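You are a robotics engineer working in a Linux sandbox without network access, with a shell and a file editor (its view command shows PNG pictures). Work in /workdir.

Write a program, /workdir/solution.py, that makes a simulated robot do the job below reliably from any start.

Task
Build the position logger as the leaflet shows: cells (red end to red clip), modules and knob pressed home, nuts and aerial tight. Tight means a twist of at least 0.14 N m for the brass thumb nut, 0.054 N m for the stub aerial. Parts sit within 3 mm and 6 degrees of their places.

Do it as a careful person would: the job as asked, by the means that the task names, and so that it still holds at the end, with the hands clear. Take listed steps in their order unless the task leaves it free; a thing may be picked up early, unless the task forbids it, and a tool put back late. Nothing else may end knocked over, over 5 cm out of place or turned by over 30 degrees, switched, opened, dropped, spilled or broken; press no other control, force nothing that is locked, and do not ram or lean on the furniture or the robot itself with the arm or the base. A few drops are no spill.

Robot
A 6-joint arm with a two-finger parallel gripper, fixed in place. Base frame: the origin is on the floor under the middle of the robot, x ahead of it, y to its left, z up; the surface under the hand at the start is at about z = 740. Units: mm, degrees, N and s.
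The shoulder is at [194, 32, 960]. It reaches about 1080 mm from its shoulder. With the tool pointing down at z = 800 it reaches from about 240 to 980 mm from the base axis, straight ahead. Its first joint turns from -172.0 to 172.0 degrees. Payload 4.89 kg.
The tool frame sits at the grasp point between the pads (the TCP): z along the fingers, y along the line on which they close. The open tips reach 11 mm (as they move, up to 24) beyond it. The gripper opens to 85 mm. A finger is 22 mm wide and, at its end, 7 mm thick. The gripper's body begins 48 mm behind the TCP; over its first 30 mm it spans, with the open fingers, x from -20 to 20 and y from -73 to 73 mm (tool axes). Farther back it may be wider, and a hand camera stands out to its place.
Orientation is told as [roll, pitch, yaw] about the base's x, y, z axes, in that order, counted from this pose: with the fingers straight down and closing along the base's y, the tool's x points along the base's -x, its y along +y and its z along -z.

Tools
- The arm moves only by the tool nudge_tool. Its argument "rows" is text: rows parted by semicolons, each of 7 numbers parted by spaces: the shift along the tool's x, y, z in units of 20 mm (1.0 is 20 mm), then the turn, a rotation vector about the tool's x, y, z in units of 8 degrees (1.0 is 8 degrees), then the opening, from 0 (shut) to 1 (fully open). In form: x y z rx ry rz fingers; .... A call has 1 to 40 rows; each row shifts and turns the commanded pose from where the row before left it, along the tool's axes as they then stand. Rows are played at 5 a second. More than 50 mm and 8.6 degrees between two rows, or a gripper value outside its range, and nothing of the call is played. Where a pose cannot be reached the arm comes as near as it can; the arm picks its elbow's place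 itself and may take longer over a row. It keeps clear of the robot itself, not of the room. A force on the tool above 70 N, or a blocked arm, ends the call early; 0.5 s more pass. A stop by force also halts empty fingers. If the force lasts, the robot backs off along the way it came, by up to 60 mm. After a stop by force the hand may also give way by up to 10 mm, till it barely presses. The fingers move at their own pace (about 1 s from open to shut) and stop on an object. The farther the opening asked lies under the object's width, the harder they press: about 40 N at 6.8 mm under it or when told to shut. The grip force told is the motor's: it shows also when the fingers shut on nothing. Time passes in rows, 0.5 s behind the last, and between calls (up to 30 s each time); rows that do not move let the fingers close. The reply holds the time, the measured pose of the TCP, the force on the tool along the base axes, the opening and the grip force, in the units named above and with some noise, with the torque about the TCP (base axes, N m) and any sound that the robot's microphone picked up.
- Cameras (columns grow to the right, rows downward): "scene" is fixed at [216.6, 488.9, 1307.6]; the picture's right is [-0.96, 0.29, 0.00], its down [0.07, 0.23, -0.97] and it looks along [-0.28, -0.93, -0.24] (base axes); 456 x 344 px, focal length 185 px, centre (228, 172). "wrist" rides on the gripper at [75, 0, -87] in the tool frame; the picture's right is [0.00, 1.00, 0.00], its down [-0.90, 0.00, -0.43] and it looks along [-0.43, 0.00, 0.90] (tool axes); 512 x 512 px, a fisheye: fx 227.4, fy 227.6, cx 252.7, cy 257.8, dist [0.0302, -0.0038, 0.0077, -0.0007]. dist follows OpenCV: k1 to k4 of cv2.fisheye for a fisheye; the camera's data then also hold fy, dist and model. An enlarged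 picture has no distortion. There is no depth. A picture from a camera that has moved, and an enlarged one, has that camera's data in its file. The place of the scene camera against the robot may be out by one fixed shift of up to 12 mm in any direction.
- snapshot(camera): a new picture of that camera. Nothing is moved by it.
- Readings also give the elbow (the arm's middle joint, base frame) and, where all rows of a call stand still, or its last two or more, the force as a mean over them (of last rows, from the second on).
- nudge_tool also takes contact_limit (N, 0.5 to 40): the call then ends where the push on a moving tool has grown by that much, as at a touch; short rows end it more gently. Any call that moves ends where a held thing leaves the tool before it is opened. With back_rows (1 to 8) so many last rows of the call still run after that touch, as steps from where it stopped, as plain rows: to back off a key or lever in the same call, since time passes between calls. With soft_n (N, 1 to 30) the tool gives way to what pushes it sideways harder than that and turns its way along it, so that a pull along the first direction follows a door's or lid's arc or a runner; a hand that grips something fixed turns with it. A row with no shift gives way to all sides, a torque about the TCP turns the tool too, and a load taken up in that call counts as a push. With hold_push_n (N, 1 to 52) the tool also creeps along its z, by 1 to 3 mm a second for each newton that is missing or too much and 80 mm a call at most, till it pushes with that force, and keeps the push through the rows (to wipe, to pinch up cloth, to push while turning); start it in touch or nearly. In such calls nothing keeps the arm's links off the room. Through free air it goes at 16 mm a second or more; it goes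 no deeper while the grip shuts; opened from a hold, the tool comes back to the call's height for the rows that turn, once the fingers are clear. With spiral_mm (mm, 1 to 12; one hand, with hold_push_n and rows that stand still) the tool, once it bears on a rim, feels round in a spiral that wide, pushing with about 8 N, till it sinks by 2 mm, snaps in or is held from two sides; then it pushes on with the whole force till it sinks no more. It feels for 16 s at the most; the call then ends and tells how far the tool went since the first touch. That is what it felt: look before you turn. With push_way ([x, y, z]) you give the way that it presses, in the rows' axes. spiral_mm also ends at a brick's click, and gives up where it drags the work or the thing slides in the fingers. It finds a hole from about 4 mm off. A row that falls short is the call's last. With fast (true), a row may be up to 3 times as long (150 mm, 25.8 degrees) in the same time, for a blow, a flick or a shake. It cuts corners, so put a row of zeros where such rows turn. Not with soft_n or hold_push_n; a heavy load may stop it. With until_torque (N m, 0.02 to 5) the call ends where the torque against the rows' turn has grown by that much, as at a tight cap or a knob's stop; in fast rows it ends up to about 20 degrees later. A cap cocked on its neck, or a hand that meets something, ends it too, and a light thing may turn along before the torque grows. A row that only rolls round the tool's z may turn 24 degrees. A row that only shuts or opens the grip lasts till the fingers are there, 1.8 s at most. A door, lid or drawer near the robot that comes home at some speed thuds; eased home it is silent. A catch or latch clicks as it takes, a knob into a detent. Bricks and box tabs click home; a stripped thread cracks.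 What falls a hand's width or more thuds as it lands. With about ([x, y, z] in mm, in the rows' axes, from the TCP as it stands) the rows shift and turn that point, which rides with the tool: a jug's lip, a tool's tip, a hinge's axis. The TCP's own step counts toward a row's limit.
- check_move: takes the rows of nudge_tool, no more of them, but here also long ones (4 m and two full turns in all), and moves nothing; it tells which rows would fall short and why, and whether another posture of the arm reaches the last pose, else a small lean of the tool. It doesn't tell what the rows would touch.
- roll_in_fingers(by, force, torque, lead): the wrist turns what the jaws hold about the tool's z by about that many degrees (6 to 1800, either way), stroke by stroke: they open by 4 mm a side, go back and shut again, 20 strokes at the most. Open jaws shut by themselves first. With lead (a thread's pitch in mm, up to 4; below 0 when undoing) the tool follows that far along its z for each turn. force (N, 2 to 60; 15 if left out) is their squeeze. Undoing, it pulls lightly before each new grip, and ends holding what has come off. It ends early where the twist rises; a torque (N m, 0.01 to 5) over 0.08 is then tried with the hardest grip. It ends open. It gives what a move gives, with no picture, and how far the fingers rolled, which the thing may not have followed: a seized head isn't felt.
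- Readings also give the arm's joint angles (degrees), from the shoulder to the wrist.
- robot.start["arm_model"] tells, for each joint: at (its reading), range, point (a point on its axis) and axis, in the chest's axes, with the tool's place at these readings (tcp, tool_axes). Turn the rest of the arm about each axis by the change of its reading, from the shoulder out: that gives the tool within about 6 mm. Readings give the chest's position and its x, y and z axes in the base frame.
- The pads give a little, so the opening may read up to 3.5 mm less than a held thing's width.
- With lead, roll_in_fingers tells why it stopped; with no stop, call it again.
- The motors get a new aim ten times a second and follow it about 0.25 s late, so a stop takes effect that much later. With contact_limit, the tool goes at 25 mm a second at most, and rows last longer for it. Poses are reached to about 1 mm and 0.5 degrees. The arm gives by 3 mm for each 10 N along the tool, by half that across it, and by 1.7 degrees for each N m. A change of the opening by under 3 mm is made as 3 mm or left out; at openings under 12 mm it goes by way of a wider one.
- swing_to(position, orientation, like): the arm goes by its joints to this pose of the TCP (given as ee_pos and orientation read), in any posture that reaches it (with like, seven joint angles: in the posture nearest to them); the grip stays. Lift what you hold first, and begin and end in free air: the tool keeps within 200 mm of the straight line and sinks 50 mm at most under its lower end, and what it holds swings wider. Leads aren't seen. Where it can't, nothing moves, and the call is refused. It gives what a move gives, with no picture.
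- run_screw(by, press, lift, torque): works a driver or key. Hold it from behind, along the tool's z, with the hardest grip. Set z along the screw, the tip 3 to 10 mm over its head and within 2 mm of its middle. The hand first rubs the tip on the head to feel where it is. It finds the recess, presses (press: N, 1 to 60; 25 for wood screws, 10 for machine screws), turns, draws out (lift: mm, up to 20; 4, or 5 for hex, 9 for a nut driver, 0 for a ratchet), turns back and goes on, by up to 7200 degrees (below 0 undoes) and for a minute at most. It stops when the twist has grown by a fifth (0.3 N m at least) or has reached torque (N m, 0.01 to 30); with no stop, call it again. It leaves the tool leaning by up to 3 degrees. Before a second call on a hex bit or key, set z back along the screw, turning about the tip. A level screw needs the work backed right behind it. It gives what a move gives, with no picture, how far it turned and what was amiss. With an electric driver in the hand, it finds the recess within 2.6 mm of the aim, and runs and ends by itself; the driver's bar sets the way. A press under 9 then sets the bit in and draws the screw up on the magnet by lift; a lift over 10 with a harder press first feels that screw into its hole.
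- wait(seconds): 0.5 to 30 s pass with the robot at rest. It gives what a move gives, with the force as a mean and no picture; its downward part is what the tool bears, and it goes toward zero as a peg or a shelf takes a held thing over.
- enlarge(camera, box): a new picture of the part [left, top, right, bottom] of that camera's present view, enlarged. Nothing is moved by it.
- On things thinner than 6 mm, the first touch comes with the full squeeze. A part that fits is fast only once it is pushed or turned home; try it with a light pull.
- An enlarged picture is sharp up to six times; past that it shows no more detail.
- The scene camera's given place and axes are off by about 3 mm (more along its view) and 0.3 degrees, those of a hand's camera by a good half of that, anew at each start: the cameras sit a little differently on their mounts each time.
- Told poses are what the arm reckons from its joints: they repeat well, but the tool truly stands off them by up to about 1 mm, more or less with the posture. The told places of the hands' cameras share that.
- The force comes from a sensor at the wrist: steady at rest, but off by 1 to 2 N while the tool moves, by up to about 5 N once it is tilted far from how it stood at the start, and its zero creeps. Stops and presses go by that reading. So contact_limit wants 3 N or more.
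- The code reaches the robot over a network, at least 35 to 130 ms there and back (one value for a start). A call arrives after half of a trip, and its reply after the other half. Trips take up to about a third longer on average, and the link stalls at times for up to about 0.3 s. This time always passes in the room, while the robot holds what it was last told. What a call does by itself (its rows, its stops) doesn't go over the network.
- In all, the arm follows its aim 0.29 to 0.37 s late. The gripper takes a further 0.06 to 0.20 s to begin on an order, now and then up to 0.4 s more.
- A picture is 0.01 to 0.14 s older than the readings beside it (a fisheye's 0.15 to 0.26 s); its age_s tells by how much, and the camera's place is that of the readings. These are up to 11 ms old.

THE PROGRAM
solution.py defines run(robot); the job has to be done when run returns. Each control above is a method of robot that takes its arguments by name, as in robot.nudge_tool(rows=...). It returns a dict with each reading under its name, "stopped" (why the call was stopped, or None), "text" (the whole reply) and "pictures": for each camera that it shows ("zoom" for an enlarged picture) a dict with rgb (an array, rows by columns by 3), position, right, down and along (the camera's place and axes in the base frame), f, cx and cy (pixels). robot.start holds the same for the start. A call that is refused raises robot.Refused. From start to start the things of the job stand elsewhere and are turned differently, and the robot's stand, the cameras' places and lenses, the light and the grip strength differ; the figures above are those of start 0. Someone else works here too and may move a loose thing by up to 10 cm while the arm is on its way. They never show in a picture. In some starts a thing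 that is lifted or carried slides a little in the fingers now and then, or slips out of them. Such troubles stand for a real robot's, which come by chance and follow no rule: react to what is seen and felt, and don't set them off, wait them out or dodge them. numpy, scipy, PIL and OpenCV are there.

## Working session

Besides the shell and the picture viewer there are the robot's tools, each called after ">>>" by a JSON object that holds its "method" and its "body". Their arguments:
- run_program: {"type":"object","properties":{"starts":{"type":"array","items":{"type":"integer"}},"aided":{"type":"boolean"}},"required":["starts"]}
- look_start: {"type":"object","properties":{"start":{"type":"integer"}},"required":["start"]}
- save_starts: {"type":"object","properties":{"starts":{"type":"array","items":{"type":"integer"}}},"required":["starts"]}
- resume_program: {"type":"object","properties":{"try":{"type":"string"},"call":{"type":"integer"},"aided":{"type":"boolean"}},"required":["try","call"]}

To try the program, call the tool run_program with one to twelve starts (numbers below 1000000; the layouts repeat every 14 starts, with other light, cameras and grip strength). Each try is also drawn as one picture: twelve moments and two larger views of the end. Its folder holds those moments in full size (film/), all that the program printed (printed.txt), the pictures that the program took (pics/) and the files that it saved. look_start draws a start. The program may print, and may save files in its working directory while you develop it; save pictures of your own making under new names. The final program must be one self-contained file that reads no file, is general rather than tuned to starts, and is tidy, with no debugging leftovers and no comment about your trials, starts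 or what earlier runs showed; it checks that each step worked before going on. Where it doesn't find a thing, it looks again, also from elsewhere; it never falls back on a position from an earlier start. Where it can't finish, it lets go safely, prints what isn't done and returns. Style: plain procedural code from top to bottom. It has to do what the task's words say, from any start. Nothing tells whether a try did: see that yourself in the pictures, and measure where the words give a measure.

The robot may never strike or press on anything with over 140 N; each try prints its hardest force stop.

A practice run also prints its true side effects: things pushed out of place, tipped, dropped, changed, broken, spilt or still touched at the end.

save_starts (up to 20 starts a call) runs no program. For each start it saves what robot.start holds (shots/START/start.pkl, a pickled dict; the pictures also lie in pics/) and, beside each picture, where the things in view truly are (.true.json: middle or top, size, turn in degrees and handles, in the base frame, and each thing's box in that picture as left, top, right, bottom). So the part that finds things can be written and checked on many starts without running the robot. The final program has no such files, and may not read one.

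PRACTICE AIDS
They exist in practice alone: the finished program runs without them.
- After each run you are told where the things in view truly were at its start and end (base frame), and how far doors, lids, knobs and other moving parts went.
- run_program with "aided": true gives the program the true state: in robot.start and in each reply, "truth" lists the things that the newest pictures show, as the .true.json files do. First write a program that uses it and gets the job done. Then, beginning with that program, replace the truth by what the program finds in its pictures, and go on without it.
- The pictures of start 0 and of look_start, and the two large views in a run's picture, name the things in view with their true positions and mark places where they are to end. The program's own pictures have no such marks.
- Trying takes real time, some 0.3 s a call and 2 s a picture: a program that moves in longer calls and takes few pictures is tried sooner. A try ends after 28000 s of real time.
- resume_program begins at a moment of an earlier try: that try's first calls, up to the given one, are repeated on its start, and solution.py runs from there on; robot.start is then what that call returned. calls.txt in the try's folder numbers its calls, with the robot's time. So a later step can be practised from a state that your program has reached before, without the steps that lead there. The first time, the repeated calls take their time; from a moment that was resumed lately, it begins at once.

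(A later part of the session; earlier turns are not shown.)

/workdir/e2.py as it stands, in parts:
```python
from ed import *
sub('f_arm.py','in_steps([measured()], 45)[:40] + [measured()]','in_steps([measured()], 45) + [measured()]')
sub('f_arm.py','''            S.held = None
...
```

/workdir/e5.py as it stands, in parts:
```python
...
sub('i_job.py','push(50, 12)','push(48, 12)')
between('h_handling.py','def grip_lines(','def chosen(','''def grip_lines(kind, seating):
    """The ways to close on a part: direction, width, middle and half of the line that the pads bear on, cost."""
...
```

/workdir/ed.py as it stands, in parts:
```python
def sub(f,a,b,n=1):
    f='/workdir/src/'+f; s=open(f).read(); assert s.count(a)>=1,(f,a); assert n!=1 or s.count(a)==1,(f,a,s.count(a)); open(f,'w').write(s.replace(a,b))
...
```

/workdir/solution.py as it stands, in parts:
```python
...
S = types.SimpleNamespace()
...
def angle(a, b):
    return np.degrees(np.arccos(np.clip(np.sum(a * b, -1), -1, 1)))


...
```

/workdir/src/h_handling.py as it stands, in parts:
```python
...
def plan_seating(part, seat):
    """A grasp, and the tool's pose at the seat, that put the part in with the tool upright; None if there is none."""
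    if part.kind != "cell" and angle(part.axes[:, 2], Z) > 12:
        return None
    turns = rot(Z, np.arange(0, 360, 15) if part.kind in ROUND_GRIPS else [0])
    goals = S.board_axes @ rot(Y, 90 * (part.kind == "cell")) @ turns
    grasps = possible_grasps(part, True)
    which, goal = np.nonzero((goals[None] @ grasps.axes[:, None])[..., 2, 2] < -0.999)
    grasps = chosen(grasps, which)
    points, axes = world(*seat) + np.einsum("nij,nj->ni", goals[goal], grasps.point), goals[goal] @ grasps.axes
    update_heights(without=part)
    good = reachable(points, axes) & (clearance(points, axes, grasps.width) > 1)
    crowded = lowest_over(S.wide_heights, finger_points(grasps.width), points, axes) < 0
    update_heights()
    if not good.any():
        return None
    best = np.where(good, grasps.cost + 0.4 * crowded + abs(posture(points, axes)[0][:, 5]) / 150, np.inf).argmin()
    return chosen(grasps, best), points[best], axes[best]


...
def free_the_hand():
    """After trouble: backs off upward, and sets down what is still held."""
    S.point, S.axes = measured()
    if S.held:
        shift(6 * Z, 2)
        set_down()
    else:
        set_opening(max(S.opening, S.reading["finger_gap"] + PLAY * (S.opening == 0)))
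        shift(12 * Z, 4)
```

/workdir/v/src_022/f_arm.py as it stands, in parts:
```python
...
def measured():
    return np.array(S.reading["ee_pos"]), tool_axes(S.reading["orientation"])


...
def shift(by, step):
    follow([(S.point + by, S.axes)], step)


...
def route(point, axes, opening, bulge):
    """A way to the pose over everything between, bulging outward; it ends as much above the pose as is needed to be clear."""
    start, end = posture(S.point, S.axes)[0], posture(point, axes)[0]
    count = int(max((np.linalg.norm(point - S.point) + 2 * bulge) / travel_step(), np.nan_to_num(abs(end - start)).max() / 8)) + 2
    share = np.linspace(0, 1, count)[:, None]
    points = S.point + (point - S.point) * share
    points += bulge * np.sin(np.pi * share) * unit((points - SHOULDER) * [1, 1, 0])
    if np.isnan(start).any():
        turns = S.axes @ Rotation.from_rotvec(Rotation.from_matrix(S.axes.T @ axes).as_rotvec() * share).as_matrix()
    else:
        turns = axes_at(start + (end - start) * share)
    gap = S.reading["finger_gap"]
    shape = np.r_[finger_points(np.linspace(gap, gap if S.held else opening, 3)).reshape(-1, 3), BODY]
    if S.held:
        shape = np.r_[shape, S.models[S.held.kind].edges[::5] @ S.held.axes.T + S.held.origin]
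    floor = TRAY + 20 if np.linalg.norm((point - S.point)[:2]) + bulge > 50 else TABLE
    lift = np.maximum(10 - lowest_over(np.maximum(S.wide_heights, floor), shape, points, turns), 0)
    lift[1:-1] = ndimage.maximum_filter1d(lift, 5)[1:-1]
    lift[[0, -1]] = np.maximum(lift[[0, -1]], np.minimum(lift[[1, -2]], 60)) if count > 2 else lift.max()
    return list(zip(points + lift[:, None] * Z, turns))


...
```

```bash
cd /workdir && cut -c1-170 runs/024_start3/out.txt | sed 's/identify \[[^]]*\]/id/' | grep -v " gap [0-9.]* F"
```

```text
554 706s id compass [134.6  27.  756.3] tilt 0 s938 e0.62 c1.98 lead 248 [o001]
554 706s set down: tilt 75.00 lean -45.00 room 2.81 at [ 211. -106.  750.] 
554 706s pick lean 60.00 width 22.00 opening 30.00 cost 6.74 grasp [21.63  0.   23.64] 
564 723s set down: tilt 75.00 lean -45.00 room 2.86 at [ 211. -106.  750.] 
567 729s in hand compass slide -0.25 y 0.09 turn -1.18 edge 0.49 gap 22.10 [o002]
568 734s down 0.02 None [0.3, 0.4, 2.3] 
580 748s id compass [ 217.6 -106.3  757.8] tilt 70 s559 e0.54 c1.14 lead 167 [o003]
580 748s set down: tilt 22.50 lean -30.00 room 1.71 at [131. -85. 750.] 
580 748s pick lean 57.55 width 22.00 opening 30.00 cost 7.37 grasp [21.4   0.   -5.27] 
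590 766s set down: tilt 22.50 lean -30.00 room 1.84 at [ 211. -106.  750.] 
593 771s in hand compass slide 0.25 y -0.42 turn 2.76 edge 0.49 gap 22.10 [o004]
594 774s down 0.11 touch [0.0, 0.5, -0.8] 
606 787s id compass [ 208.3 -109.   756.3] tilt 174 s637 e0.63 c0.93 lead 12 [o005]
606 787s === FLIPPED compass 
615 796s id compass [ 208.2 -109.2  756.4] tilt 175 s680 e0.64 c1.07 lead 10 [o006]
615 796s set down: tilt 82.50 lean -30.00 room -1.52 at [131. -85. 750.] 
615 796s pick lean 62.38 width 12.80 opening 20.80 cost 9.72 grasp [  0.    17.14 -11.84] 
623 811s set down: tilt 82.50 lean -30.00 room -1.47 at [ 211. -106.  750.] 
627 821s in hand compass slide -0.08 y 0.93 turn -1.11 edge 0.45 gap 12.90 [o007]
628 824s down -1.02 None [-0.5, 0.2, 1.0] 
640 837s id compass [ 214.  -106.8  756. ] tilt 51 s789 e0.58 c1.85 lead 208 [o008]
640 837s set down: tilt 0.00 lean 30.00 room 3.05 at [131. -85. 750.] 
640 837s pick lean 21.26 width 20.00 opening 28.00 cost 1.27 grasp [ 0.   10.54 29.4 ] 
650 851s set down: tilt 0.00 lean 30.00 room 3.10 at [ 211. -106.  750.] 
653 855s in hand compass slide 0.69 y 0.26 turn 3.76 edge 0.54 gap 20.10 [o009]
654 858s down 0.46 touch [-0.4, 0.2, 1.6] 
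666 872s id compass [ 210.9 -105.9  756.4] tilt 1 s912 e0.60 c1.97 lead 243 [o010]
666 872s === RIGHT compass 
675 881s id screen [272.4 104.6 746.7] tilt 37 s1548 e0.67 c1.61 lead 731 [o011]
675 881s set down: tilt 52.50 lean -37.50 room 4.05 at [131. -85. 750.] 
675 881s pick lean 53.28 width 35.00 opening 43.00 cost 5.79 grasp [ 0.   23.89 17.15] 
685 898s set down: tilt 52.50 lean -37.50 room 4.62 at [131. -85. 750.] 
688 904s in hand screen slide -0.59 y 0.11 turn -1.00 edge 0.65 gap 34.60 [o012]
689 912s down 0.02 touch [0.1, 0.2, 1.0] 
701 924s id screen [124.4 -81.3 756.6] tilt 179 s1441 e0.68 c1.04 lead 10 [o013]
701 924s === FLIPPED screen 
710 934s id screen [124.3 -81.4 756.7] tilt 180 s1769 e0.68 c1.54 lead 6 [o014]
710 934s set down: tilt 82.50 lean 60.00 room 0.44 at [143.  16. 750.] 
710 934s pick lean 37.66 width 22.90 opening 30.90 cost 7.76 grasp [  0.    -9.19 -16.84] 
720 951s set down: tilt 82.50 lean 60.00 room 0.08 at [143.  16. 750.] 
723 958s in hand screen slide -0.77 y 0.29 turn 0.29 edge 0.49 gap 22.80 [o015]
724 964s down -1.48 None [0.2, -0.1, -1.0] 
736 979s id screen [146.2  14.8 757.4] tilt 37 s1831 e0.66 c1.58 lead 1107 [o016]
736 979s set down: tilt 0.00 lean -22.50 room 4.17 at [131. -85. 750.] 
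736 979s pick lean 14.70 width 35.00 opening 43.00 cost 1.77 grasp [ 0.   -7.61 29.53] 
743 990s set down: tilt 0.00 lean -22.50 room 4.23 at [131. -85. 750.] 
747 1001s in hand screen slide 3.30 y 0.17 turn 4.11 edge 0.59 gap 34.60 [o017]
747 1001s set down: tilt 0.00 lean -22.50 room 9.61 at [131. -85. 750.] 
750 1003s in hand screen slide 0.01 y 0.25 turn 3.53 edge 0.60 gap 34.60 [o018]
751 1009s down -1.26 touch [0.6, 0.2, -0.2] 
763 1022s id screen [128.1 -86.  757.3] tilt 1 s1943 e0.71 c1.39 lead 1254 [o019]
763 1022s === RIGHT screen 
772 1032s id controller [317.5  20.6 747.8] tilt 0 s1869 e0.60 c1.99 lead 960 [o020]
772 1032s set down: tilt 67.50 lean -52.50 room -2.96 at [ 269. -107.  750.] 
772 1032s pick lean 58.77 width 22.00 opening 44.00 cost 12.92 grasp [-23.59   0.    28.23] 
781 1047s !! off [ 0.41  1.7  -7.91] [-77.4, 57.7, 0.0, 87.5, 165.3, 32.6, 124.9] 
781 1049s TROUBLE the fingers did not close on the part 
783 1051s !! off [-0.5 -1.9  7.8] [-77.2, 56.9, 0.0, 88.0, 165.1, 33.3, 124.9] 
785 1052s !! off [-1.19 -1.58  7.84] [-56.8, 46.3, 0.0, 72.6, 126.1, 96.7, 38.4] 
792 1064s id controller [326.7  21.8 746.6] tilt 51 s1319 e0.50 c1.48 lead 797 [o021]
792 1064s set down: tilt 45.00 lean 60.00 room 4.05 at [143.  16. 750.] 
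792 1064s pick lean 24.23 width 46.00 opening 54.00 cost 4.42 grasp [  0.   -22.18  10.88] 
802 1080s set down: tilt 45.00 lean 60.00 room 3.89 at [143.  16. 750.] 
806 1092s in hand controller slide 0.52 y -0.17 turn -1.23 edge 0.60 gap 46.50 [o022]
807 1098s down 0.02 touch [0.2, -0.2, -1.5] 
819 1113s id controller [148.2   7.9 756.6] tilt 177 s1557 e0.67 c1.39 lead 38 [o023]
819 1113s === FLIPPED controller 
828 1123s id controller [148.3   8.  756.7] tilt 177 s1761 e0.71 c1.62 lead 54 [o024]
828 1123s set down: tilt 82.50 lean -52.50 room 1.98 at [ 269. -107.  750.] 
828 1123s pick lean 41.97 width 22.00 opening 30.00 cost 8.29 grasp [-21.9    0.   -10.75] 
838 1138s set down: tilt 82.50 lean -52.50 room 1.63 at [143.  16. 750.] 
841 1145s in hand controller slide 0.62 y -0.06 turn -2.27 edge 0.45 gap 22.10 [o025]
842 1149s down 0.19 touch [-0.1, -0.2, 0.8] 
854 1162s id controller [141.6  27.  756.3] tilt 52 s928 e0.45 c1.37 lead 407 [o026]
863 1171s id controller [141.5  26.9 756.6] tilt 52 s993 e0.45 c1.54 lead 432 [o027]
863 1171s set down: tilt 0.00 lean -37.50 room 6.83 at [ 269. -107.  750.] 
863 1171s pick lean 14.02 width 46.00 opening 54.00 cost 4.13 grasp [  0.   -14.83  30.47] 
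873 1187s set down: tilt 0.00 lean -37.50 room 6.67 at [143.  16. 750.] 
876 1191s in hand controller slide 0.42 y -0.28 turn 0.17 edge 0.50 gap 46.50 [o028]
877 1196s down 0.30 touch [0.5, 0.3, -0.9] 
889 1209s id controller [143.1  15.3 757.5] tilt 0 s1760 e0.56 c1.93 lead 877 [o029]
889 1209s === RIGHT controller 
898 1219s id charger [ 114.4 -234.4  746.3] tilt 174 s852 e0.67 c1.12 lead 57 [o030]
898 1219s === FLIPPED charger 
907 1228s id charger [ 114.3 -234.4  746.2] tilt 174 s842 e0.64 c1.19 lead 32 [o031]
907 1228s set down: tilt 90.00 lean 60.00 room -3.72 at [ 269. -107.  750.] 
907 1228s pick lean 24.27 width 15.30 opening 23.30 cost 6.36 grasp [  0.     5.92 -17.26] 
917 1244s set down: tilt 90.00 lean 60.00 room -3.24 at [ 269. -107.  750.] 
921 1257s in hand charger slide 0.44 y 0.29 turn 2.29 edge 0.49 gap 15.20 [o032]
922 1262s down -1.64 None [0.7, 0.1, -1.3] 
934 1277s id charger [ 276.8 -112.1  756.3] tilt 48 s771 e0.54 c1.44 lead 234 [o033]
943 1284s id charger [ 276.7 -112.3  756.7] tilt 48 s713 e0.50 c1.45 lead 225 [o034]
943 1284s set down: tilt 0.00 lean 22.50 room 5.09 at [ 151. -142.  750.] 
943 1284s pick lean 25.79 width 22.00 opening 30.00 cost 1.69 grasp [ 0.    8.41 31.45] 
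953 1298s set down: tilt 0.00 lean 22.50 room 5.20 at [ 269. -107.  750.] 
956 1303s in hand charger slide 0.77 y 0.39 turn 2.49 edge 0.55 gap 22.10 [o035]
957 1307s down 0.35 touch [-0.4, -0.4, 1.0] 
969 1319s id charger [ 268.  -106.8  757.2] tilt 1 s1042 e0.58 c1.93 lead 305 [o036]
969 1319s === RIGHT charger 
978 1329s id knob [ 255.4 -192.2  757.7] tilt 0 s610 e0.60 c1.62 lead 373 [o037]
978 1329s set down: tilt 105.00 lean 45.00 room 2.60 at [ 151. -142.  750.] 
978 1329s pick lean 30.00 width 17.20 opening 25.20 cost 3.51 grasp [ 6.05 10.47 28.94] 
987 1341s set down: tilt 105.00 lean 45.00 room 2.71 at [ 151. -142.  750.] 
991 1351s in hand knob slide 1.02 y 0.15 turn 0.14 edge 0.49 gap 17.20 [o038]
993 1358s down 1.42 touch [0.4, 0.1, 0.9] 
1005 1372s id knob [ 150.  -137.9  758.3] tilt 89 s547 e0.56 c1.68 lead 28 [o039]
1005 1372s set down: tilt 15.00 lean -37.50 room 4.06 at [207.   8. 750.] 
1005 1372s pick lean 38.81 width 17.20 opening 25.20 cost 5.14 grasp [-19.98   0.    -7.33] 
1015 1388s set down: tilt 7.50 lean -45.00 room 2.50 at [ 151. -142.  750.] 
1018 1394s in hand knob slide 0.95 y 0.13 turn 6.48 edge 0.64 gap 17.20 [o040]
1019 1401s down 0.23 None [0.7, 0.4, -2.7] 
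1031 1415s id knob [ 151.2 -141.8  757.7] tilt 178 s441 e0.45 c1.61 lead 99 [o041]
1031 1415s === FLIPPED knob 
1040 1424s id knob [ 151.1 -141.8  757.8] tilt 178 s443 e0.45 c1.62 lead 384 [o042]
1040 1424s set down: tilt 97.50 lean 60.00 room 2.65 at [207.   8. 750.] 
1040 1424s pick lean 21.66 width 17.20 opening 25.20 cost 4.30 grasp [ -6.01  10.41 -13.19] 
1047 1438s set down: tilt 97.50 lean 60.00 room 2.36 at [ 151. -142.  750.] 
1050 1443s in hand knob slide -0.17 y 0.33 turn -2.76 edge 0.49 gap 18.50 [o043]
1052 1452s down 0.33 touch [0.4, -0.3, -1.9] 
1064 1467s id knob [ 155.4 -141.8  758.8] tilt 92 s542 e0.58 c1.65 lead 23 [o044]
1064 1467s set down: tilt 7.50 lean -45.00 room 1.99 at [ 110. -142.  750.] 
1064 1467s pick lean 39.18 width 17.20 opening 25.20 cost 4.61 grasp [-19.98   0.    23.33] 
1075 1483s set down: tilt 7.50 lean -45.00 room 2.03 at [ 151. -142.  750.] 
1078 1489s in hand knob slide 0.10 y 0.15 turn -0.79 edge 0.68 gap 17.20 [o045]
1079 1492s down -0.39 touch [0.8, 0.4, -2.4] 
1091 1506s id knob [ 150.2 -142.4  757.4] tilt 1 s483 e0.54 c1.23 lead 345 [o046]
1091 1506s === RIGHT knob 
1100 1515s id aerial [ 179.5 -173.2  777.5] tilt 1 s530 e0.49 c1.36 lead 657 [o047]
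1100 1515s set down: tilt 105.00 lean 37.50 room 1.38 at [ 204. -148.  750.] 
1100 1515s pick lean 37.50 width 13.30 opening 21.30 cost 2.56 grasp [-13.56   0.    29.67] 
1111 1534s set down: tilt 105.00 lean 37.50 room 1.85 at [ 203. -150.  750.] 
1114 1539s in hand aerial slide -0.08 y 0.47 turn 34.73 edge 0.33 gap 12.90 [o048]
1115 1543s down -0.10 touch [0.5, 0.5, 1.4] 
1127 1557s id aerial [ 203.  -149.2  756.6] tilt 91 s944 e0.50 c1.69 lead 1067 [o049]
1127 1557s === FLIPPED aerial 
1136 1566s id aerial [ 203.1 -149.1  756.3] tilt 92 s938 e0.50 c1.68 lead 1033 [o050]
1136 1566s set down: tilt 0.00 lean -45.00 room 7.76 at [ 110. -142.  750.] 
1136 1566s pick lean 46.86 width 13.30 opening 21.30 cost 6.11 grasp [-20.7   0.   32.7] 
1146 1581s set down: tilt 0.00 lean -45.00 room 7.59 at [ 203. -150.  750.] 
1149 1588s in hand aerial slide 0.71 y 0.12 turn 14.84 edge 0.40 gap 12.90 [o051]
1149 1588s set down: tilt 14.84 lean -45.00 room 8.38 at [ 203. -150.  750.] 
1152 1590s in hand aerial slide 0.19 y -0.13 turn -4.28 edge 0.42 gap 12.90 [o052]
1153 1593s down -0.72 None [0.9, 0.6, 0.1] 
1165 1607s id aerial [ 204.  -150.   777.3] tilt 1 s554 e0.50 c1.48 lead 725 [o053]
1165 1607s === RIGHT aerial 
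1174 1616s id encoder [335.9 -87.3 748.7] tilt 109 s1140 e0.58 c1.90 lead 6 [o054]
1174 1616s set down: tilt 0.00 lean 60.00 room 19.82 at [ 110. -142.  750.] 
1174 1616s pick lean 10.96 width 26.00 opening 34.00 cost 3.20 grasp [-23.14   0.    -2.21] 
1184 1630s set down: tilt 0.00 lean 60.00 room 20.53 at [ 110. -142.  750.] 
1187 1634s in hand encoder slide 0.92 y -0.12 turn 0.72 edge 0.48 gap 26.10 [o055]
1188 1642s down -0.51 touch [-0.3, -0.5, 2.3] 
1200 1656s id encoder [ 108.2 -142.8  769.2] tilt 179 s856 e0.53 c1.24 lead 6 [o056]
1200 1656s === FLIPPED encoder 
1209 1665s id encoder [ 108.2 -142.7  769.1] tilt 180 s900 e0.55 c1.29 lead 0 [o057]
1209 1665s set down: tilt 82.50 lean -45.00 room 3.10 at [207.   8. 750.] 
1209 1665s pick lean 52.31 width 24.00 opening 32.00 cost 3.27 grasp [  0.   -16.55  -1.55] 
1219 1682s set down: tilt 82.50 lean -45.00 room 2.68 at [207.   8. 750.] 
1222 1688s in hand encoder slide 0.06 y 0.38 turn -0.09 edge 0.59 gap 24.10 [o058]
1223 1694s down 0.18 touch [-0.6, 0.0, -0.6] 
1235 1706s id encoder [199.3  12.5 759.1] tilt 111 s936 e0.58 c1.40 lead 3 [o059]
1235 1706s set down: tilt 7.50 lean -45.00 room 5.07 at [ 110. -142.  750.] 
1235 1706s pick lean 58.96 width 24.00 opening 28.50 cost 12.47 grasp [ 0.   24.72 26.34] 
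1236 1706s !! check 0 19 would fall short: row 19 (row 19: the arm would meet the robot's body; short by 1.0 mm and 3.0 degrees; no clear posture reaches the last pose fr
1237 1706s !! check 90 19 would fall short: row 19 (row 19: the arm would meet the robot's body; short by 5.0 mm and 3.0 degrees; no clear posture reaches the last pose f
1238 1706s !! check 180 19 would fall short: row 19 (row 19: the arm would meet the robot's body; short by 10.0 mm and 3.0 degrees; no clear posture reaches the last pose
1238 1706s TROUBLE the arm finds no way there 
1249 1718s id encoder [199.3  12.3 759.4] tilt 111 s874 e0.55 c1.34 lead 14 [o060]
1249 1718s set down: tilt 15.00 lean 60.00 room 4.49 at [270. -46. 750.] 
1249 1718s pick lean 36.42 width 24.00 opening 28.50 cost 9.66 grasp [ 0.   27.87 18.62] 
1259 1734s set down: tilt 15.00 lean 60.00 room 4.31 at [207.   8. 750.] 
1262 1739s in hand encoder slide 0.64 y -0.04 turn -1.09 edge 0.47 gap 24.10 [o061]
1263 1743s down 0.14 touch [0.1, -0.3, -0.6] 
1275 1756s id encoder [198.1  10.  765.3] tilt 45 s845 e0.54 c0.97 lead 75 [o062]
1275 1756s set down: tilt 0.00 lean -45.00 room 4.08 at [ 110. -142.  750.] 
1275 1756s pick lean 0.50 width 24.00 opening 32.00 cost 2.91 grasp [  0.   -17.58  28.73] 
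1283 1768s set down: tilt 0.00 lean -45.00 room 4.37 at [ 110. -142.  750.] 
1286 1776s in hand encoder slide 0.66 y 0.39 turn 0.95 edge 0.42 gap 24.10 [o063]
1287 1781s down 0.29 None [0.5, 0.5, 0.3] 
1299 1795s id encoder [ 110.  -142.   769.2] tilt 1 s952 e0.55 c1.14 lead 95 [o064]
1299 1795s === RIGHT encoder 
1305 1805s END 3 
```

```bash
cd /workdir && grep -E "^78[0-5] " runs/024_start3/out.txt | cut -c1-200; sed -n '795,803p' runs/024_start3/calls.txt | cut -c1-200; grep -h "!!" runs/018_start*/out.txt | grep -v "roll_in\|!! check" | cut -c1-200
```

```text
781 1047s !! off [ 0.41  1.7  -7.91] [-77.4, 57.7, 0.0, 87.5, 165.3, 32.6, 124.9] 
781 1049s gap 6.90 F [0.2, -2.2, 12.3] 
781 1049s TROUBLE the fingers did not close on the part 
783 1051s !! off [-0.5 -1.9  7.8] [-77.2, 56.9, 0.0, 88.0, 165.1, 33.3, 124.9] 
785 1052s !! off [-1.19 -1.58  7.84] [-56.8, 46.3, 0.0, 72.6, 126.1, 96.7, 38.4] 
795 1039.4 s nudge_tool
796 1040.2 s nudge_tool
797 1041.7 s nudge_tool
798 1043.0 s nudge_tool
799 1044.3 s nudge_tool
800 1045.6 s nudge_tool
801 1046.8 s nudge_tool
802 1048.7 s nudge_tool
803 1051.1 s nudge_tool
976 1218s !! nudge_tool stopped in row 9: the held thing left the tool; the commanded pose is now the measured one [] [116.26 -69.06 836.46] [-0.3, -0.5, -0.4] 0.00 
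1205 2014s !! nudge_tool stopped in row 5: the held thing left the tool; the commanded pose is now the measured one [] [-141.86  -35.61  816.58] [1.3, 1.8, 0.4] 0.00 
1262 2236s !! nudge_tool stopped in row 5: the held thing left the tool; the commanded pose is now the measured one ['heard: thud, thud'] [-132.22 -147.28  811.3 ] [0.5, 0.7, 0.1] 0.00 
1414 2413s !! nudge_tool stopped in row 3: the held thing left the tool; the commanded pose is now the measured one [] [-134.33 -156.76  788.2 ] [-0.3, 0.1, 1.8] 0.00 
```

```bash
cd /workdir && cat > e6.py <<'EOF'
from ed import *
sub('h_handling.py','''        shift(12 * Z, 4)
''','''        shift(12 * Z, 4)
        S.point, S.axes = measured()
''')
sub('h_handling.py','''    if part.kind != "cell" and angle(part.axes[:, 2], Z) > 12:''','''    if part.kind not in ("cell", "cover") and angle(part.axes[:, 2], Z) > 12:''')
sub('f_arm.py','if np.isnan(start).any():','if np.isnan(start + end).any():')
EOF
python e6.py && python build.py && python undefined.py && cp solution.py v/solution_025.py && cp -r src v/src_025
```

```text
1678 lines
undefined []
unused ['run']
logged unused locals {'start', 'self', 'Refused'}
S never set set() S never read set()
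```

>>> {"method": "run_program", "body": {"starts": [100,101,102,103,104,105,106,107,108,109,110,111]}}

```text
start 100: the program did not end by itself; ended at 108 s after 86 calls; force stops 0; side effects: none; picture: runs/025_start100/film.png
truly, at the start (base frame, mm): white pillar middle [379.0, -469.0, 762.0], turned 83.0 degrees; white pillar middle [378.0, -440.0, 762.0], turned 37.0 degrees; white pillar middle [323.0, -401.0, 762.0], turned -145.0 degrees; white pillar middle [326.0, -628.0, 762.0], turned 180.0 degrees; clear cover middle [445.0, -195.0, 774.0], turned 0.0 degrees; yellow lithium cell middle [384.0, -340.0, 759.0], turned -90.0 degrees; yellow lithium cell middle [338.0, -340.0, 759.0], turned 90.0 degrees; compass module middle [464.0, -542.0, 757.0], turned 102.0 degrees; receiver module middle [284.0, -623.0, 748.0], turned 37.0 degrees; radio module middle [435.0, -732.0, 747.0], turned -134.0 degrees; brass thumb nut middle [275.0, -282.0, 750.0], turned -87.0 degrees; brass thumb nut middle [277.0, -432.0, 750.0], turned -89.0 degrees; brass thumb nut middle [318.0, -484.0, 757.0], turned -137.0 degrees; brass thumb nut middle [331.0, -741.0, 747.0], turned -91.0 degrees; black knob middle [267.0, -541.0, 748.0], turned -86.0 degrees; stub aerial middle [327.0, -590.0, 779.0], turned -90.0 degrees
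truly, at the end (base frame, mm): white pillar middle [379.0, -469.0, 762.0], turned 83.0 degrees; white pillar middle [378.0, -440.0, 762.0], turned 37.0 degrees; white pillar middle [323.0, -401.0, 762.0], turned -145.0 degrees; clear cover middle [445.0, -195.0, 774.0], turned 0.0 degrees; yellow lithium cell middle [384.0, -340.0, 759.0], turned -90.0 degrees; yellow lithium cell middle [338.0, -340.0, 759.0], turned 90.0 degrees; compass module middle [464.0, -542.0, 757.0], turned 102.0 degrees; receiver module middle [284.0, -623.0, 748.0], turned 37.0 degrees; encoder module middle [501.0, -625.0, 759.0], turned -70.0 degrees; brass thumb nut middle [275.0, -282.0, 750.0], turned -87.0 degrees; brass thumb nut middle [318.0, -484.0, 757.0], turned -137.0 degrees; black knob middle [267.0, -541.0, 748.0], turned -86.0 degrees; stub aerial middle [327.0, -590.0, 779.0], turned -90.0 degrees; logger fixture board middle [445.0, -410.0, 751.0], turned -90.0 degrees; logger chassis middle [500.0, -410.0, 772.0], turned -90.0 degrees; logger leaflet middle [757.0, -477.0, 873.0], turned -95.0 degrees

start 101: the program ran to its end; ended at 2194 s after 1532 calls; force stops 0; side effects: none; picture: runs/025_start101/film.png
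truly, at the start (base frame, mm): white pillar middle [339.0, -157.0, 752.0], turned 11.0 degrees; white pillar middle [354.0, -116.0, 762.0], turned -18.0 degrees; white pillar middle [337.0, -243.0, 752.0], turned 117.0 degrees; white pillar middle [592.0, -513.0, 762.0], turned 165.0 degrees; clear cover middle [495.0, -95.0, 774.0], turned 0.0 degrees; yellow lithium cell middle [434.0, -240.0, 759.0], turned -90.0 degrees; yellow lithium cell middle [388.0, -240.0, 759.0], turned 90.0 degrees; controller module middle [571.0, -628.0, 748.0], turned 15.0 degrees; compass module middle [577.0, -445.0, 757.0], turned -136.0 degrees; receiver module middle [658.0, -489.0, 748.0], turned -124.0 degrees; radio module middle [579.0, -574.0, 757.0], turned -125.0 degrees; charger module middle [316.0, -425.0, 747.0], turned -1.0 degrees; encoder module middle [463.0, -646.0, 749.0], turned -20.0 degrees; brass thumb nut middle [325.0, -213.0, 750.0], turned 93.0 degrees; brass thumb nut middle [334.0, -327.0, 747.0], turned 139.0 degrees; brass thumb nut middle [501.0, -501.0, 757.0], turned 106.0 degrees
truly, at the end (base frame, mm): white pillar middle [339.0, -157.0, 752.0], turned 11.0 degrees; white pillar middle [354.0, -116.0, 762.0], turned -18.0 degrees; white pillar middle [337.0, -243.0, 752.0], turned 117.0 degrees; white pillar middle [592.0, -513.0, 762.0], turned 165.0 degrees; clear cover middle [495.0, -95.0, 774.0], turned 0.0 degrees; yellow lithium cell middle [596.0, -268.0, 771.0], turned -90.0 degrees; yellow lithium cell middle [596.0, -352.0, 771.0], turned -90.0 degrees; controller module middle [552.0, -252.0, 767.0], turned -90.0 degrees; compass module middle [552.0, -300.0, 766.0], turned -90.0 degrees; receiver module middle [552.0,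 -334.0, 768.0], turned -90.0 degrees; radio module middle [552.0, -371.0, 767.0], turned -90.0 degrees; charger module middle [504.0, -252.0, 767.0], turned -90.0 degrees; screen module middle [504.0, -302.0, 766.0], turned -90.0 degrees; encoder module middle [504.0, -355.0, 779.0], turned -91.0 degrees; brass thumb nut middle [444.0, -323.0, 757.0], turned -62.0 degrees; brass thumb nut middle [325.0, -213.0, 750.0], turned 93.0 degrees
Trying again: the arm finds no view of the place
Trying again: the arm finds no view of the place
Trying again: the arm finds no view of the place
Trying again: the arm finds no view of the place
Trying again: the arm finds no view of the place
Trying again: the arm finds no view of the place
Trying again: the arm finds no view of the place
Trying again: the arm finds no view of the place
Trying again: the arm finds no view of the place
Trying again: the arm finds no view of the place
Trying again: the arm finds no view of the place
Trying again: the arm finds no view of the place
Not done: pillar, pillar, pillar, pillar, cover, nut, nut, nut, nut, aerial, knob

start 102: the program ran to its end; ended at 2993 s after 1406 calls; force stops 0; side effects: none; picture: runs/025_start102/film.png
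truly, at the start (base frame, mm): white pillar middle [328.0, -503.0, 745.0], turned -93.0 degrees; white pillar middle [364.0, -299.0, 762.0], turned 81.0 degrees; white pillar middle [454.0, -339.0, 762.0], turned -79.0 degrees; white pillar middle [357.0, -736.0, 762.0], turned 176.0 degrees; clear cover middle [495.0, -245.0, 774.0], turned 0.0 degrees; yellow lithium cell middle [434.0, -390.0, 759.0], turned -90.0 degrees; yellow lithium cell middle [388.0, -390.0, 759.0], turned 90.0 degrees; controller module middle [553.0, -789.0, 748.0], turned 24.0 degrees; receiver module middle [355.0, -700.0, 758.0], turned 180.0 degrees; radio module middle [481.0, -745.0, 757.0], turned -119.0 degrees; charger module middle [333.0, -602.0, 747.0], turned -134.0 degrees; screen module middle [416.0, -762.0, 757.0], turned -53.0 degrees; brass thumb nut middle [448.0, -502.0, 757.0], turned -38.0 degrees; brass thumb nut middle [349.0, -376.0, 757.0], turned 74.0 degrees; brass thumb nut middle [415.0, -545.0, 757.0], turned -69.0 degrees; brass thumb nut middle [334.0, -641.0, 750.0], turned 96.0 degrees
truly, at the end (base frame, mm): white pillar middle [610.0, -554.0, 772.0], turned -119.0 degrees; white pillar middle [490.0, -555.0, 772.0], turned -174.0 degrees; white pillar middle [610.0, -365.0, 772.0], turned -65.0 degrees; white pillar middle [489.0, -365.0, 772.0], turned -118.0 degrees; clear cover middle [550.0, -461.0, 796.0], turned -90.0 degrees; yellow lithium cell middle [596.0, -418.0, 771.0], turned -90.0 degrees; yellow lithium cell middle [596.0, -502.0, 771.0], turned -90.0 degrees; controller module middle [552.0, -402.0, 767.0], turned -90.0 degrees; compass module middle [552.0, -450.0, 766.0], turned -89.0 degrees; receiver module middle [552.0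, -484.0, 768.0], turned -89.0 degrees; radio module middle [552.0, -521.0, 767.0], turned -89.0 degrees; charger module middle [504.0, -402.0, 767.0], turned -89.0 degrees; screen module middle [504.0, -452.0, 766.0], turned -90.0 degrees; encoder module middle [504.0, -505.0, 779.0], turned -90.0 degrees; brass thumb nut middle [610.0, -365.0, 793.0], turned 47.0 degrees; brass thumb nut middle [490.0, -555.0, 793.0], turned 139.0 degrees
The position logger is built.

start 103: the program ran to its end; ended at 3106 s after 1470 calls; force stops 0; side effects: none; picture: runs/025_start103/film.png
truly, at the start (base frame, mm): white pillar middle [469.0, -428.0, 762.0], turned -97.0 degrees; white pillar middle [497.0, -428.0, 762.0], turned -83.0 degrees; white pillar middle [433.0, -458.0, 745.0], turned 94.0 degrees; white pillar middle [462.0, -663.0, 762.0], turned 84.0 degrees; clear cover middle [595.0, -145.0, 774.0], turned 0.0 degrees; yellow lithium cell middle [534.0, -290.0, 759.0], turned -90.0 degrees; yellow lithium cell middle [447.0, -255.0, 759.0], turned 6.0 degrees; controller module middle [700.0, -684.0, 747.0], turned 151.0 degrees; receiver module middle [651.0, -534.0, 758.0], turned -74.0 degrees; radio module middle [524.0, -687.0, 747.0], turned 171.0 degrees; screen module middle [589.0, -682.0, 753.0], turned -124.0 degrees; encoder module middle [610.0, -598.0, 759.0], turned 45.0 degrees; brass thumb nut middle [448.0, -349.0, 757.0], turned 35.0 degrees; brass thumb nut middle [492.0, -385.0, 757.0], turned 171.0 degrees; brass thumb nut middle [463.0, -219.0, 757.0], turned -48.0 degrees; brass thumb nut middle [433.0, -624.0, 750.0], turned -88.0 degrees
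truly, at the end (base frame, mm): white pillar middle [590.0, -454.0, 772.0], turned -49.0 degrees; white pillar middle [711.0, -265.0, 772.0], turned 74.0 degrees; white pillar middle [709.0, -455.0, 772.0], turned 121.0 degrees; white pillar middle [590.0, -265.0, 772.0], turned 142.0 degrees; clear cover middle [650.0, -360.0, 796.0], turned -90.0 degrees; yellow lithium cell middle [696.0, -318.0, 771.0], turned -90.0 degrees; yellow lithium cell middle [696.0, -402.0, 771.0], turned -90.0 degrees; controller module middle [652.0, -302.0, 767.0], turned -90.0 degrees; compass module middle [652.0, -350.0, 767.0], turned -90.0 degrees; receiver module middle [652.0, -384.0, 768.0], turned -90.0 degrees; radio module middle [652.0, -421.0, 767.0], turned -90.0 degrees; charger module middle [604.0, -302.0, 767.0], turned -90.0 degrees; screen module middle [604.0, -352.0, 767.0], turned -90.0 degrees; encoder module middle [604.0, -405.0, 779.0], turned -90.0 degrees; brass thumb nut middle [709.0, -455.0, 793.0], turned 68.0 degrees; brass thumb nut middle [710.0, -265.0, 793.0], turned -139.0 degrees
Trying again: the receiver did not enter its seat
The position logger is built.

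start 104: the program ran to its end; ended at 2849 s after 1252 calls; force stops 0; side effects: none; picture: runs/025_start104/film.png
truly, at the start (base frame, mm): white pillar middle [354.0, -428.0, 762.0], turned 56.0 degrees; white pillar middle [457.0, -405.0, 762.0], turned 39.0 degrees; white pillar middle [447.0, -454.0, 762.0], turned 127.0 degrees; clear cover middle [495.0, -195.0, 774.0], turned 0.0 degrees; yellow lithium cell middle [434.0, -340.0, 759.0], turned -90.0 degrees; yellow lithium cell middle [353.0, -254.0, 759.0], turned -114.0 degrees; controller module middle [623.0, -707.0, 758.0], turned 106.0 degrees; compass module middle [623.0, -602.0, 757.0], turned 158.0 degrees; receiver module middle [365.0, -634.0, 758.0], turned 99.0 degrees; radio module middle [576.0, -641.0, 757.0], turned -85.0 degrees; charger module middle [317.0, -580.0, 747.0], turned 138.0 degrees; screen module middle [544.0, -740.0, 747.0], turned 3.0 degrees; encoder module middle [483.0, -742.0, 756.0], turned -44.0 degrees; brass thumb nut middle [349.0, -391.0, 757.0], turned 155.0 degrees; brass thumb nut middle [331.0, -338.0, 750.0], turned 100.0 degrees; brass thumb nut middle [387.0, -316.0, 757.0], turned -135.0 degrees
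truly, at the end (base frame, mm): white pillar middle [489.0, -315.0, 772.0], turned 116.0 degrees; white pillar middle [609.0, -314.0, 772.0], turned -151.0 degrees; white pillar middle [490.0, -505.0, 772.0], turned -127.0 degrees; white pillar middle [610.0, -504.0, 772.0], turned 6.0 degrees; clear cover middle [550.0, -410.0, 796.0], turned -90.0 degrees; yellow lithium cell middle [596.0, -368.0, 771.0], turned -90.0 degrees; yellow lithium cell middle [596.0, -452.0, 771.0], turned -90.0 degrees; controller module middle [552.0, -352.0, 767.0], turned -90.0 degrees; compass module middle [552.0, -400.0, 766.0], turned -90.0 degrees; receiver module middle [552.0, -434.0, 768.0], turned -90.0 degrees; radio module middle [552.0, -471.0, 767.0], turned -90.0 degrees; charger module middle [504.0, -352.0, 767.0], turned -90.0 degrees; screen module middle [504.0, -402.0, 766.0], turned -90.0 degrees; encoder module middle [504.0, -455.0, 779.0], turned -90.0 degrees; brass thumb nut middle [610.0, -505.0, 793.0], turned -179.0 degrees; brass thumb nut middle [490.0, -315.0, 793.0], turned 102.0 degrees
The position logger is built.

start 105: the simulator could not run this start; take another

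start 106: the program ran to its end; ended at 3040 s after 1475 calls; force stops 0; side effects: none; picture: runs/025_start106/film.png
truly, at the start (base frame, mm): white pillar middle [412.0, -428.0, 762.0], turned 158.0 degrees; white pillar middle [442.0, -450.0, 762.0], turned -96.0 degrees; white pillar middle [433.0, -499.0, 762.0], turned -90.0 degrees; clear cover middle [495.0, -195.0, 774.0], turned 0.0 degrees; yellow lithium cell middle [434.0, -340.0, 759.0], turned -90.0 degrees; yellow lithium cell middle [330.0, -367.0, 756.0], turned -166.0 degrees; controller module middle [642.0, -701.0, 758.0], turned 25.0 degrees; compass module middle [495.0, -539.0, 757.0], turned 174.0 degrees; receiver module middle [513.0, -594.0, 758.0], turned 126.0 degrees; radio module middle [464.0, -731.0, 747.0], turned 162.0 degrees; charger module middle [332.0, -549.0, 747.0], turned -157.0 degrees; screen module middle [622.0, -643.0, 757.0], turned -5.0 degrees; encoder module middle [588.0, -694.0, 759.0], turned -26.0 degrees; brass thumb nut middle [333.0, -257.0, 750.0], turned -101.0 degrees; brass thumb nut middle [383.0, -457.0, 757.0], turned -90.0 degrees; brass thumb nut middle [383.0, -499.0, 757.0], turned -90.0 degrees
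truly, at the end (base frame, mm): white pillar middle [610.0, -505.0, 772.0], turned -155.0 degrees; white pillar middle [610.0, -314.0, 772.0], turned -7.0 degrees; white pillar middle [489.0, -504.0, 772.0], turned -46.0 degrees; white pillar middle [490.0, -314.0, 772.0], turned 135.0 degrees; clear cover middle [550.0, -409.0, 796.0], turned -90.0 degrees; yellow lithium cell middle [596.0, -367.0, 771.0], turned -90.0 degrees; yellow lithium cell middle [596.0, -451.0, 771.0], turned -90.0 degrees; controller module middle [552.0, -351.0, 767.0], turned -90.0 degrees; compass module middle [552.0, -399.0, 766.0], turned -90.0 degrees; receiver module middle [552.0, -433.0, 768.0], turned -90.0 degrees; radio module middle [552.0, -470.0, 767.0], turned -90.0 degrees; charger module middle [504.0, -351.0, 767.0], turned -90.0 degrees; screen module middle [504.0, -401.0, 766.0], turned -90.0 degrees; encoder module middle [504.0, -454.0, 779.0], turned -89.0 degrees; brass thumb nut middle [490.0, -314.0, 793.0], turned 23.0 degrees; brass thumb nut middle [610.0, -314.0, 793.0], turned -51.0 degrees
The position logger is built.

start 107: the simulator could not run this start; take another

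start 108: the program ran to its end; ended at 2940 s after 1353 calls; force stops 0; side effects: none; picture: runs/025_start108/film.png
truly, at the start (base frame, mm): white pillar middle [428.0, -497.0, 745.0], turned 93.0 degrees; white pillar middle [512.0, -436.0, 762.0], turned -112.0 degrees; white pillar middle [556.0, -424.0, 762.0], turned 142.0 degrees; white pillar middle [431.0, -571.0, 752.0], turned 72.0 degrees; clear cover middle [595.0, -195.0, 774.0], turned 0.0 degrees; yellow lithium cell middle [534.0, -340.0, 759.0], turned -90.0 degrees; yellow lithium cell middle [454.0, -319.0, 759.0], turned -75.0 degrees; controller module middle [762.0, -673.0, 748.0], turned -32.0 degrees; receiver module middle [708.0, -546.0, 758.0], turned -152.0 degrees; radio module middle [578.0, -716.0, 757.0], turned 139.0 degrees; charger module middle [473.0, -715.0, 757.0], turned 163.0 degrees; screen module middle [700.0, -717.0, 757.0], turned -50.0 degrees; encoder module middle [647.0, -653.0, 761.0], turned 135.0 degrees; brass thumb nut middle [436.0, -386.0, 749.0], turned 60.0 degrees; brass thumb nut middle [484.0, -401.0, 757.0], turned 149.0 degrees; brass thumb nut middle [431.0, -434.0, 750.0], turned -173.0 degrees
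truly, at the end (base frame, mm): white pillar middle [591.0, -505.0, 772.0], turned -149.0 degrees; white pillar middle [711.0, -505.0, 772.0], turned -67.0 degrees; white pillar middle [710.0, -314.0, 772.0], turned 124.0 degrees; white pillar middle [590.0, -315.0, 772.0], turned -153.0 degrees; clear cover middle [650.0, -410.0, 796.0], turned -89.0 degrees; yellow lithium cell middle [696.0, -367.0, 771.0], turned -90.0 degrees; yellow lithium cell middle [696.0, -451.0, 771.0], turned -90.0 degrees; controller module middle [652.0, -352.0, 767.0], turned -89.0 degrees; compass module middle [652.0, -400.0, 766.0], turned -90.0 degrees; receiver module middle [652.0, -434.0, 768.0], turned -89.0 degrees; radio module middle [653.0, -471.0, 767.0], turned -90.0 degrees; charger module middle [604.0, -352.0, 767.0], turned -90.0 degrees; screen module middle [604.0, -402.0, 766.0], turned -90.0 degrees; encoder module middle [605.0, -455.0, 779.0], turned -89.0 degrees; brass thumb nut middle [591.0, -505.0, 793.0], turned 102.0 degrees; brass thumb nut middle [711.0, -504.0, 793.0], turned 165.0 degrees
The position logger is built.

start 109: the program ran to its end; ended at 257 s after 113 calls; force stops 12, the hardest at 117 N; side effects: none; picture: runs/025_start109/film.png
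truly, at the start (base frame, mm): white pillar middle [368.0, -387.0, 762.0], turned -55.0 degrees; white pillar middle [346.0, -500.0, 762.0], turned 10.0 degrees; white pillar middle [406.0, -546.0, 762.0], turned -92.0 degrees; clear cover middle [495.0, -295.0, 774.0], turned 0.0 degrees; yellow lithium cell middle [434.0, -440.0, 759.0], turned -90.0 degrees; yellow lithium cell middle [388.0, -440.0, 759.0], turned 90.0 degrees; controller module middle [433.0, -849.0, 748.0], turned 22.0 degrees; compass module middle [672.0, -688.0, 747.0], turned 56.0 degrees; receiver module middle [383.0, -729.0, 758.0], turned -93.0 degrees; radio module middle [387.0, -803.0, 757.0], turned -22.0 degrees; charger module middle [321.0, -679.0, 747.0], turned 7.0 degrees; screen module middle [659.0, -757.0, 747.0], turned 176.0 degrees; encoder module middle [634.0, -807.0, 759.0], turned 107.0 degrees; brass thumb nut middle [439.0, -572.0, 757.0], turned 121.0 degrees; brass thumb nut middle [335.0, -568.0, 749.0], turned 76.0 degrees; brass thumb nut middle [400.0, -587.0, 757.0], turned 120.0 degrees
truly, at the end (base frame, mm): white pillar middle [406.0, -546.0, 762.0], turned -92.0 degrees; white pillar middle [618.0, -645.0, 762.0], turned -42.0 degrees; clear cover middle [495.0, -295.0, 774.0], turned 0.0 degrees; yellow lithium cell middle [434.0, -440.0, 759.0], turned -90.0 degrees; yellow lithium cell middle [388.0, -440.0, 759.0], turned 90.0 degrees; controller module middle [433.0, -849.0, 748.0], turned 22.0 degrees; compass module middle [672.0, -688.0, 747.0], turned 56.0 degrees; receiver module middle [383.0, -729.0, 758.0], turned -93.0 degrees; radio module middle [387.0, -803.0, 757.0], turned -22.0 degrees; charger module middle [321.0, -679.0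, 747.0], turned 7.0 degrees; screen module middle [659.0, -757.0, 747.0], turned 176.0 degrees; encoder module middle [634.0, -807.0, 759.0], turned 107.0 degrees; brass thumb nut middle [439.0, -572.0, 757.0], turned 121.0 degrees; brass thumb nut middle [400.0, -587.0, 757.0], turned 120.0 degrees; black knob middle [561.0, -673.0, 758.0], turned 112.0 degrees
Trying again: stopped in row 9: the force on the tool passed its limit at 90 N (the readings are from after the stop); the commanded pose is now the measured one
Trying again: stopped in row 9: the force on the tool passed its limit at 96 N (the readings are from after the stop); the commanded pose is now the measured one
Trying again: stopped in row 9: the force on the tool passed its limit at 113 N (the readings are from after the stop); the commanded pose is now the measured one
Trying again: stopped in row 9: the force on the tool passed its limit at 117 N (the readings are from after the stop); the commanded pose is now the measured one
Trying again: stopped in row 1: the arm was blocked; the commanded pose is now the measured one
Trying again: stopped in row 9: the force on the tool passed its limit at 100 N (the readings are from after the stop); the commanded pose is now the measured one
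Trying again: stopped in row 9: the force on the tool passed its limit at 89 N (the readings are from after the stop); the commanded pose is now the measured one
Trying again: stopped in row 9: the force on the tool passed its limit at 100 N (the readings are from after the stop); the commanded pose is now the measured one
Trying again: stopped in row 9: the force on the tool passed its limit at 105 N (the readings are from after the stop); the commanded pose is now the measured one
Trying again: stopped in row 9: the force on the tool passed its limit at 114 N (the readings are from after the stop); the commanded pose is now the measured one
Trying again: stopped in row 6: the force on the tool passed its limit at 92 N (the readings are from after the stop); the commanded pose is now the measured one
Trying again: stopped in row 9: the force on the tool passed its limit at 109 N (the readings are from after the stop); the commanded pose is now the measured one
Not done: cell, cell, radio, receiver, compass, controller, encoder, screen, charger, pillar, pillar, pillar, pillar, cover, nut, nut, nut, nut, aerial, knob

start 110: the program did not end by itself; ended at 79 s after 75 calls; force stops 0; side effects: none; picture: runs/025_start110/film.png
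truly, at the start (base frame, mm): white pillar middle [66.0, 709.0, 762.0], turned -145.0 degrees; white pillar middle [99.0, 643.0, 745.0], turned -45.0 degrees; white pillar middle [279.0, 557.0, 762.0], turned 3.0 degrees; clear cover middle [134.0, 849.0, 774.0], turned 45.0 degrees; yellow lithium cell middle [194.0, 703.0, 759.0], turned -45.0 degrees; yellow lithium cell middle [161.0, 670.0, 759.0], turned 135.0 degrees; controller module middle [481.0, 435.0, 752.0], turned -20.0 degrees; compass module middle [499.0, 734.0, 747.0], turned -145.0 degrees; receiver module middle [443.0, 638.0, 758.0], turned -17.0 degrees; radio module middle [577.0, 515.0, 747.0], turned -116.0 degrees; charger module middle [536.0, 676.0, 747.0], turned 159.0 degrees; screen module middle [454.0, 530.0, 757.0], turned -59.0 degrees; encoder module middle [423.0, 470.0, 759.0], turned -99.0 degrees; brass thumb nut middle [173.0, 604.0, 757.0], turned 57.0 degrees; brass thumb nut middle [129.0, 629.0, 749.0], turned -133.0 degrees; brass thumb nut middle [279.0, 650.0, 757.0], turned -126.0 degrees
truly, at the end (base frame, mm): white pillar middle [66.0, 709.0, 762.0], turned -145.0 degrees; white pillar middle [99.0, 643.0, 745.0], turned -45.0 degrees; white pillar middle [279.0, 557.0, 762.0], turned 3.0 degrees; white pillar middle [366.0, 416.0, 762.0], turned 72.0 degrees; clear cover middle [134.0, 849.0, 774.0], turned 45.0 degrees; yellow lithium cell middle [194.0, 703.0, 759.0], turned -45.0 degrees; yellow lithium cell middle [161.0, 670.0, 759.0], turned 135.0 degrees; controller module middle [481.0, 435.0, 752.0], turned -20.0 degrees; compass module middle [499.0, 734.0, 747.0], turned -145.0 degrees; receiver module middle [443.0, 638.0, 758.0], turned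 -17.0 degrees; radio module middle [577.0, 515.0, 747.0], turned -116.0 degrees; charger module middle [536.0, 676.0, 747.0], turned 159.0 degrees; screen module middle [454.0, 530.0, 757.0], turned -59.0 degrees; encoder module middle [423.0, 470.0, 759.0], turned -99.0 degrees; brass thumb nut middle [173.0, 604.0, 757.0], turned 57.0 degrees; brass thumb nut middle [129.0, 629.0, 749.0], turned -133.0 degrees

start 111: the program ran to its end; ended at 3268 s after 1552 calls; force stops 0; side effects: none; picture: runs/025_start111/film.png
truly, at the start (base frame, mm): white pillar middle [444.0, -441.0, 762.0], turned -72.0 degrees; white pillar middle [370.0, -214.0, 762.0], turned -39.0 degrees; white pillar middle [395.0, -566.0, 762.0], turned -108.0 degrees; clear cover middle [495.0, -145.0, 774.0], turned 0.0 degrees; yellow lithium cell middle [433.0, -267.0, 759.0], turned 104.0 degrees; yellow lithium cell middle [388.0, -290.0, 759.0], turned 90.0 degrees; controller module middle [628.0, -600.0, 758.0], turned 109.0 degrees; compass module middle [657.0, -485.0, 747.0], turned -17.0 degrees; receiver module middle [363.0, -665.0, 758.0], turned -106.0 degrees; radio module middle [503.0, -680.0, 750.0], turned 64.0 degrees; charger module middle [458.0, -515.0, 757.0], turned 138.0 degrees; screen module middle [569.0, -640.0, 757.0], turned 175.0 degrees; encoder module middle [426.0, -660.0, 759.0], turned 121.0 degrees; brass thumb nut middle [383.0, -365.0, 757.0], turned -90.0 degrees; brass thumb nut middle [413.0, -445.0, 757.0], turned 169.0 degrees; brass thumb nut middle [317.0, -386.0, 747.0], turned -14.0 degrees
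truly, at the end (base frame, mm): white pillar middle [610.0, -454.0, 772.0], turned 18.0 degrees; white pillar middle [609.0, -264.0, 772.0], turned -73.0 degrees; white pillar middle [490.0, -456.0, 772.0], turned -22.0 degrees; white pillar middle [489.0, -266.0, 772.0], turned -79.0 degrees; clear cover middle [550.0, -360.0, 796.0], turned -90.0 degrees; yellow lithium cell middle [596.0, -318.0, 771.0], turned -90.0 degrees; yellow lithium cell middle [596.0, -402.0, 771.0], turned -90.0 degrees; controller module middle [552.0, -302.0, 767.0], turned -90.0 degrees; compass module middle [552.0, -350.0, 766.0], turned -90.0 degrees; receiver module middle [552.0, -384.0, 768.0], turned -89.0 degrees; radio module middle [552.0, -421.0, 767.0], turned -89.0 degrees; charger module middle [504.0, -302.0, 767.0], turned -89.0 degrees; screen module middle [504.0, -352.0, 766.0], turned -89.0 degrees; encoder module middle [504.0, -406.0, 779.0], turned -90.0 degrees; brass thumb nut middle [490.0, -455.0, 793.0], turned -68.0 degrees; brass thumb nut middle [610.0, -265.0, 793.0], turned 173.0 degrees
The position logger is built.
```

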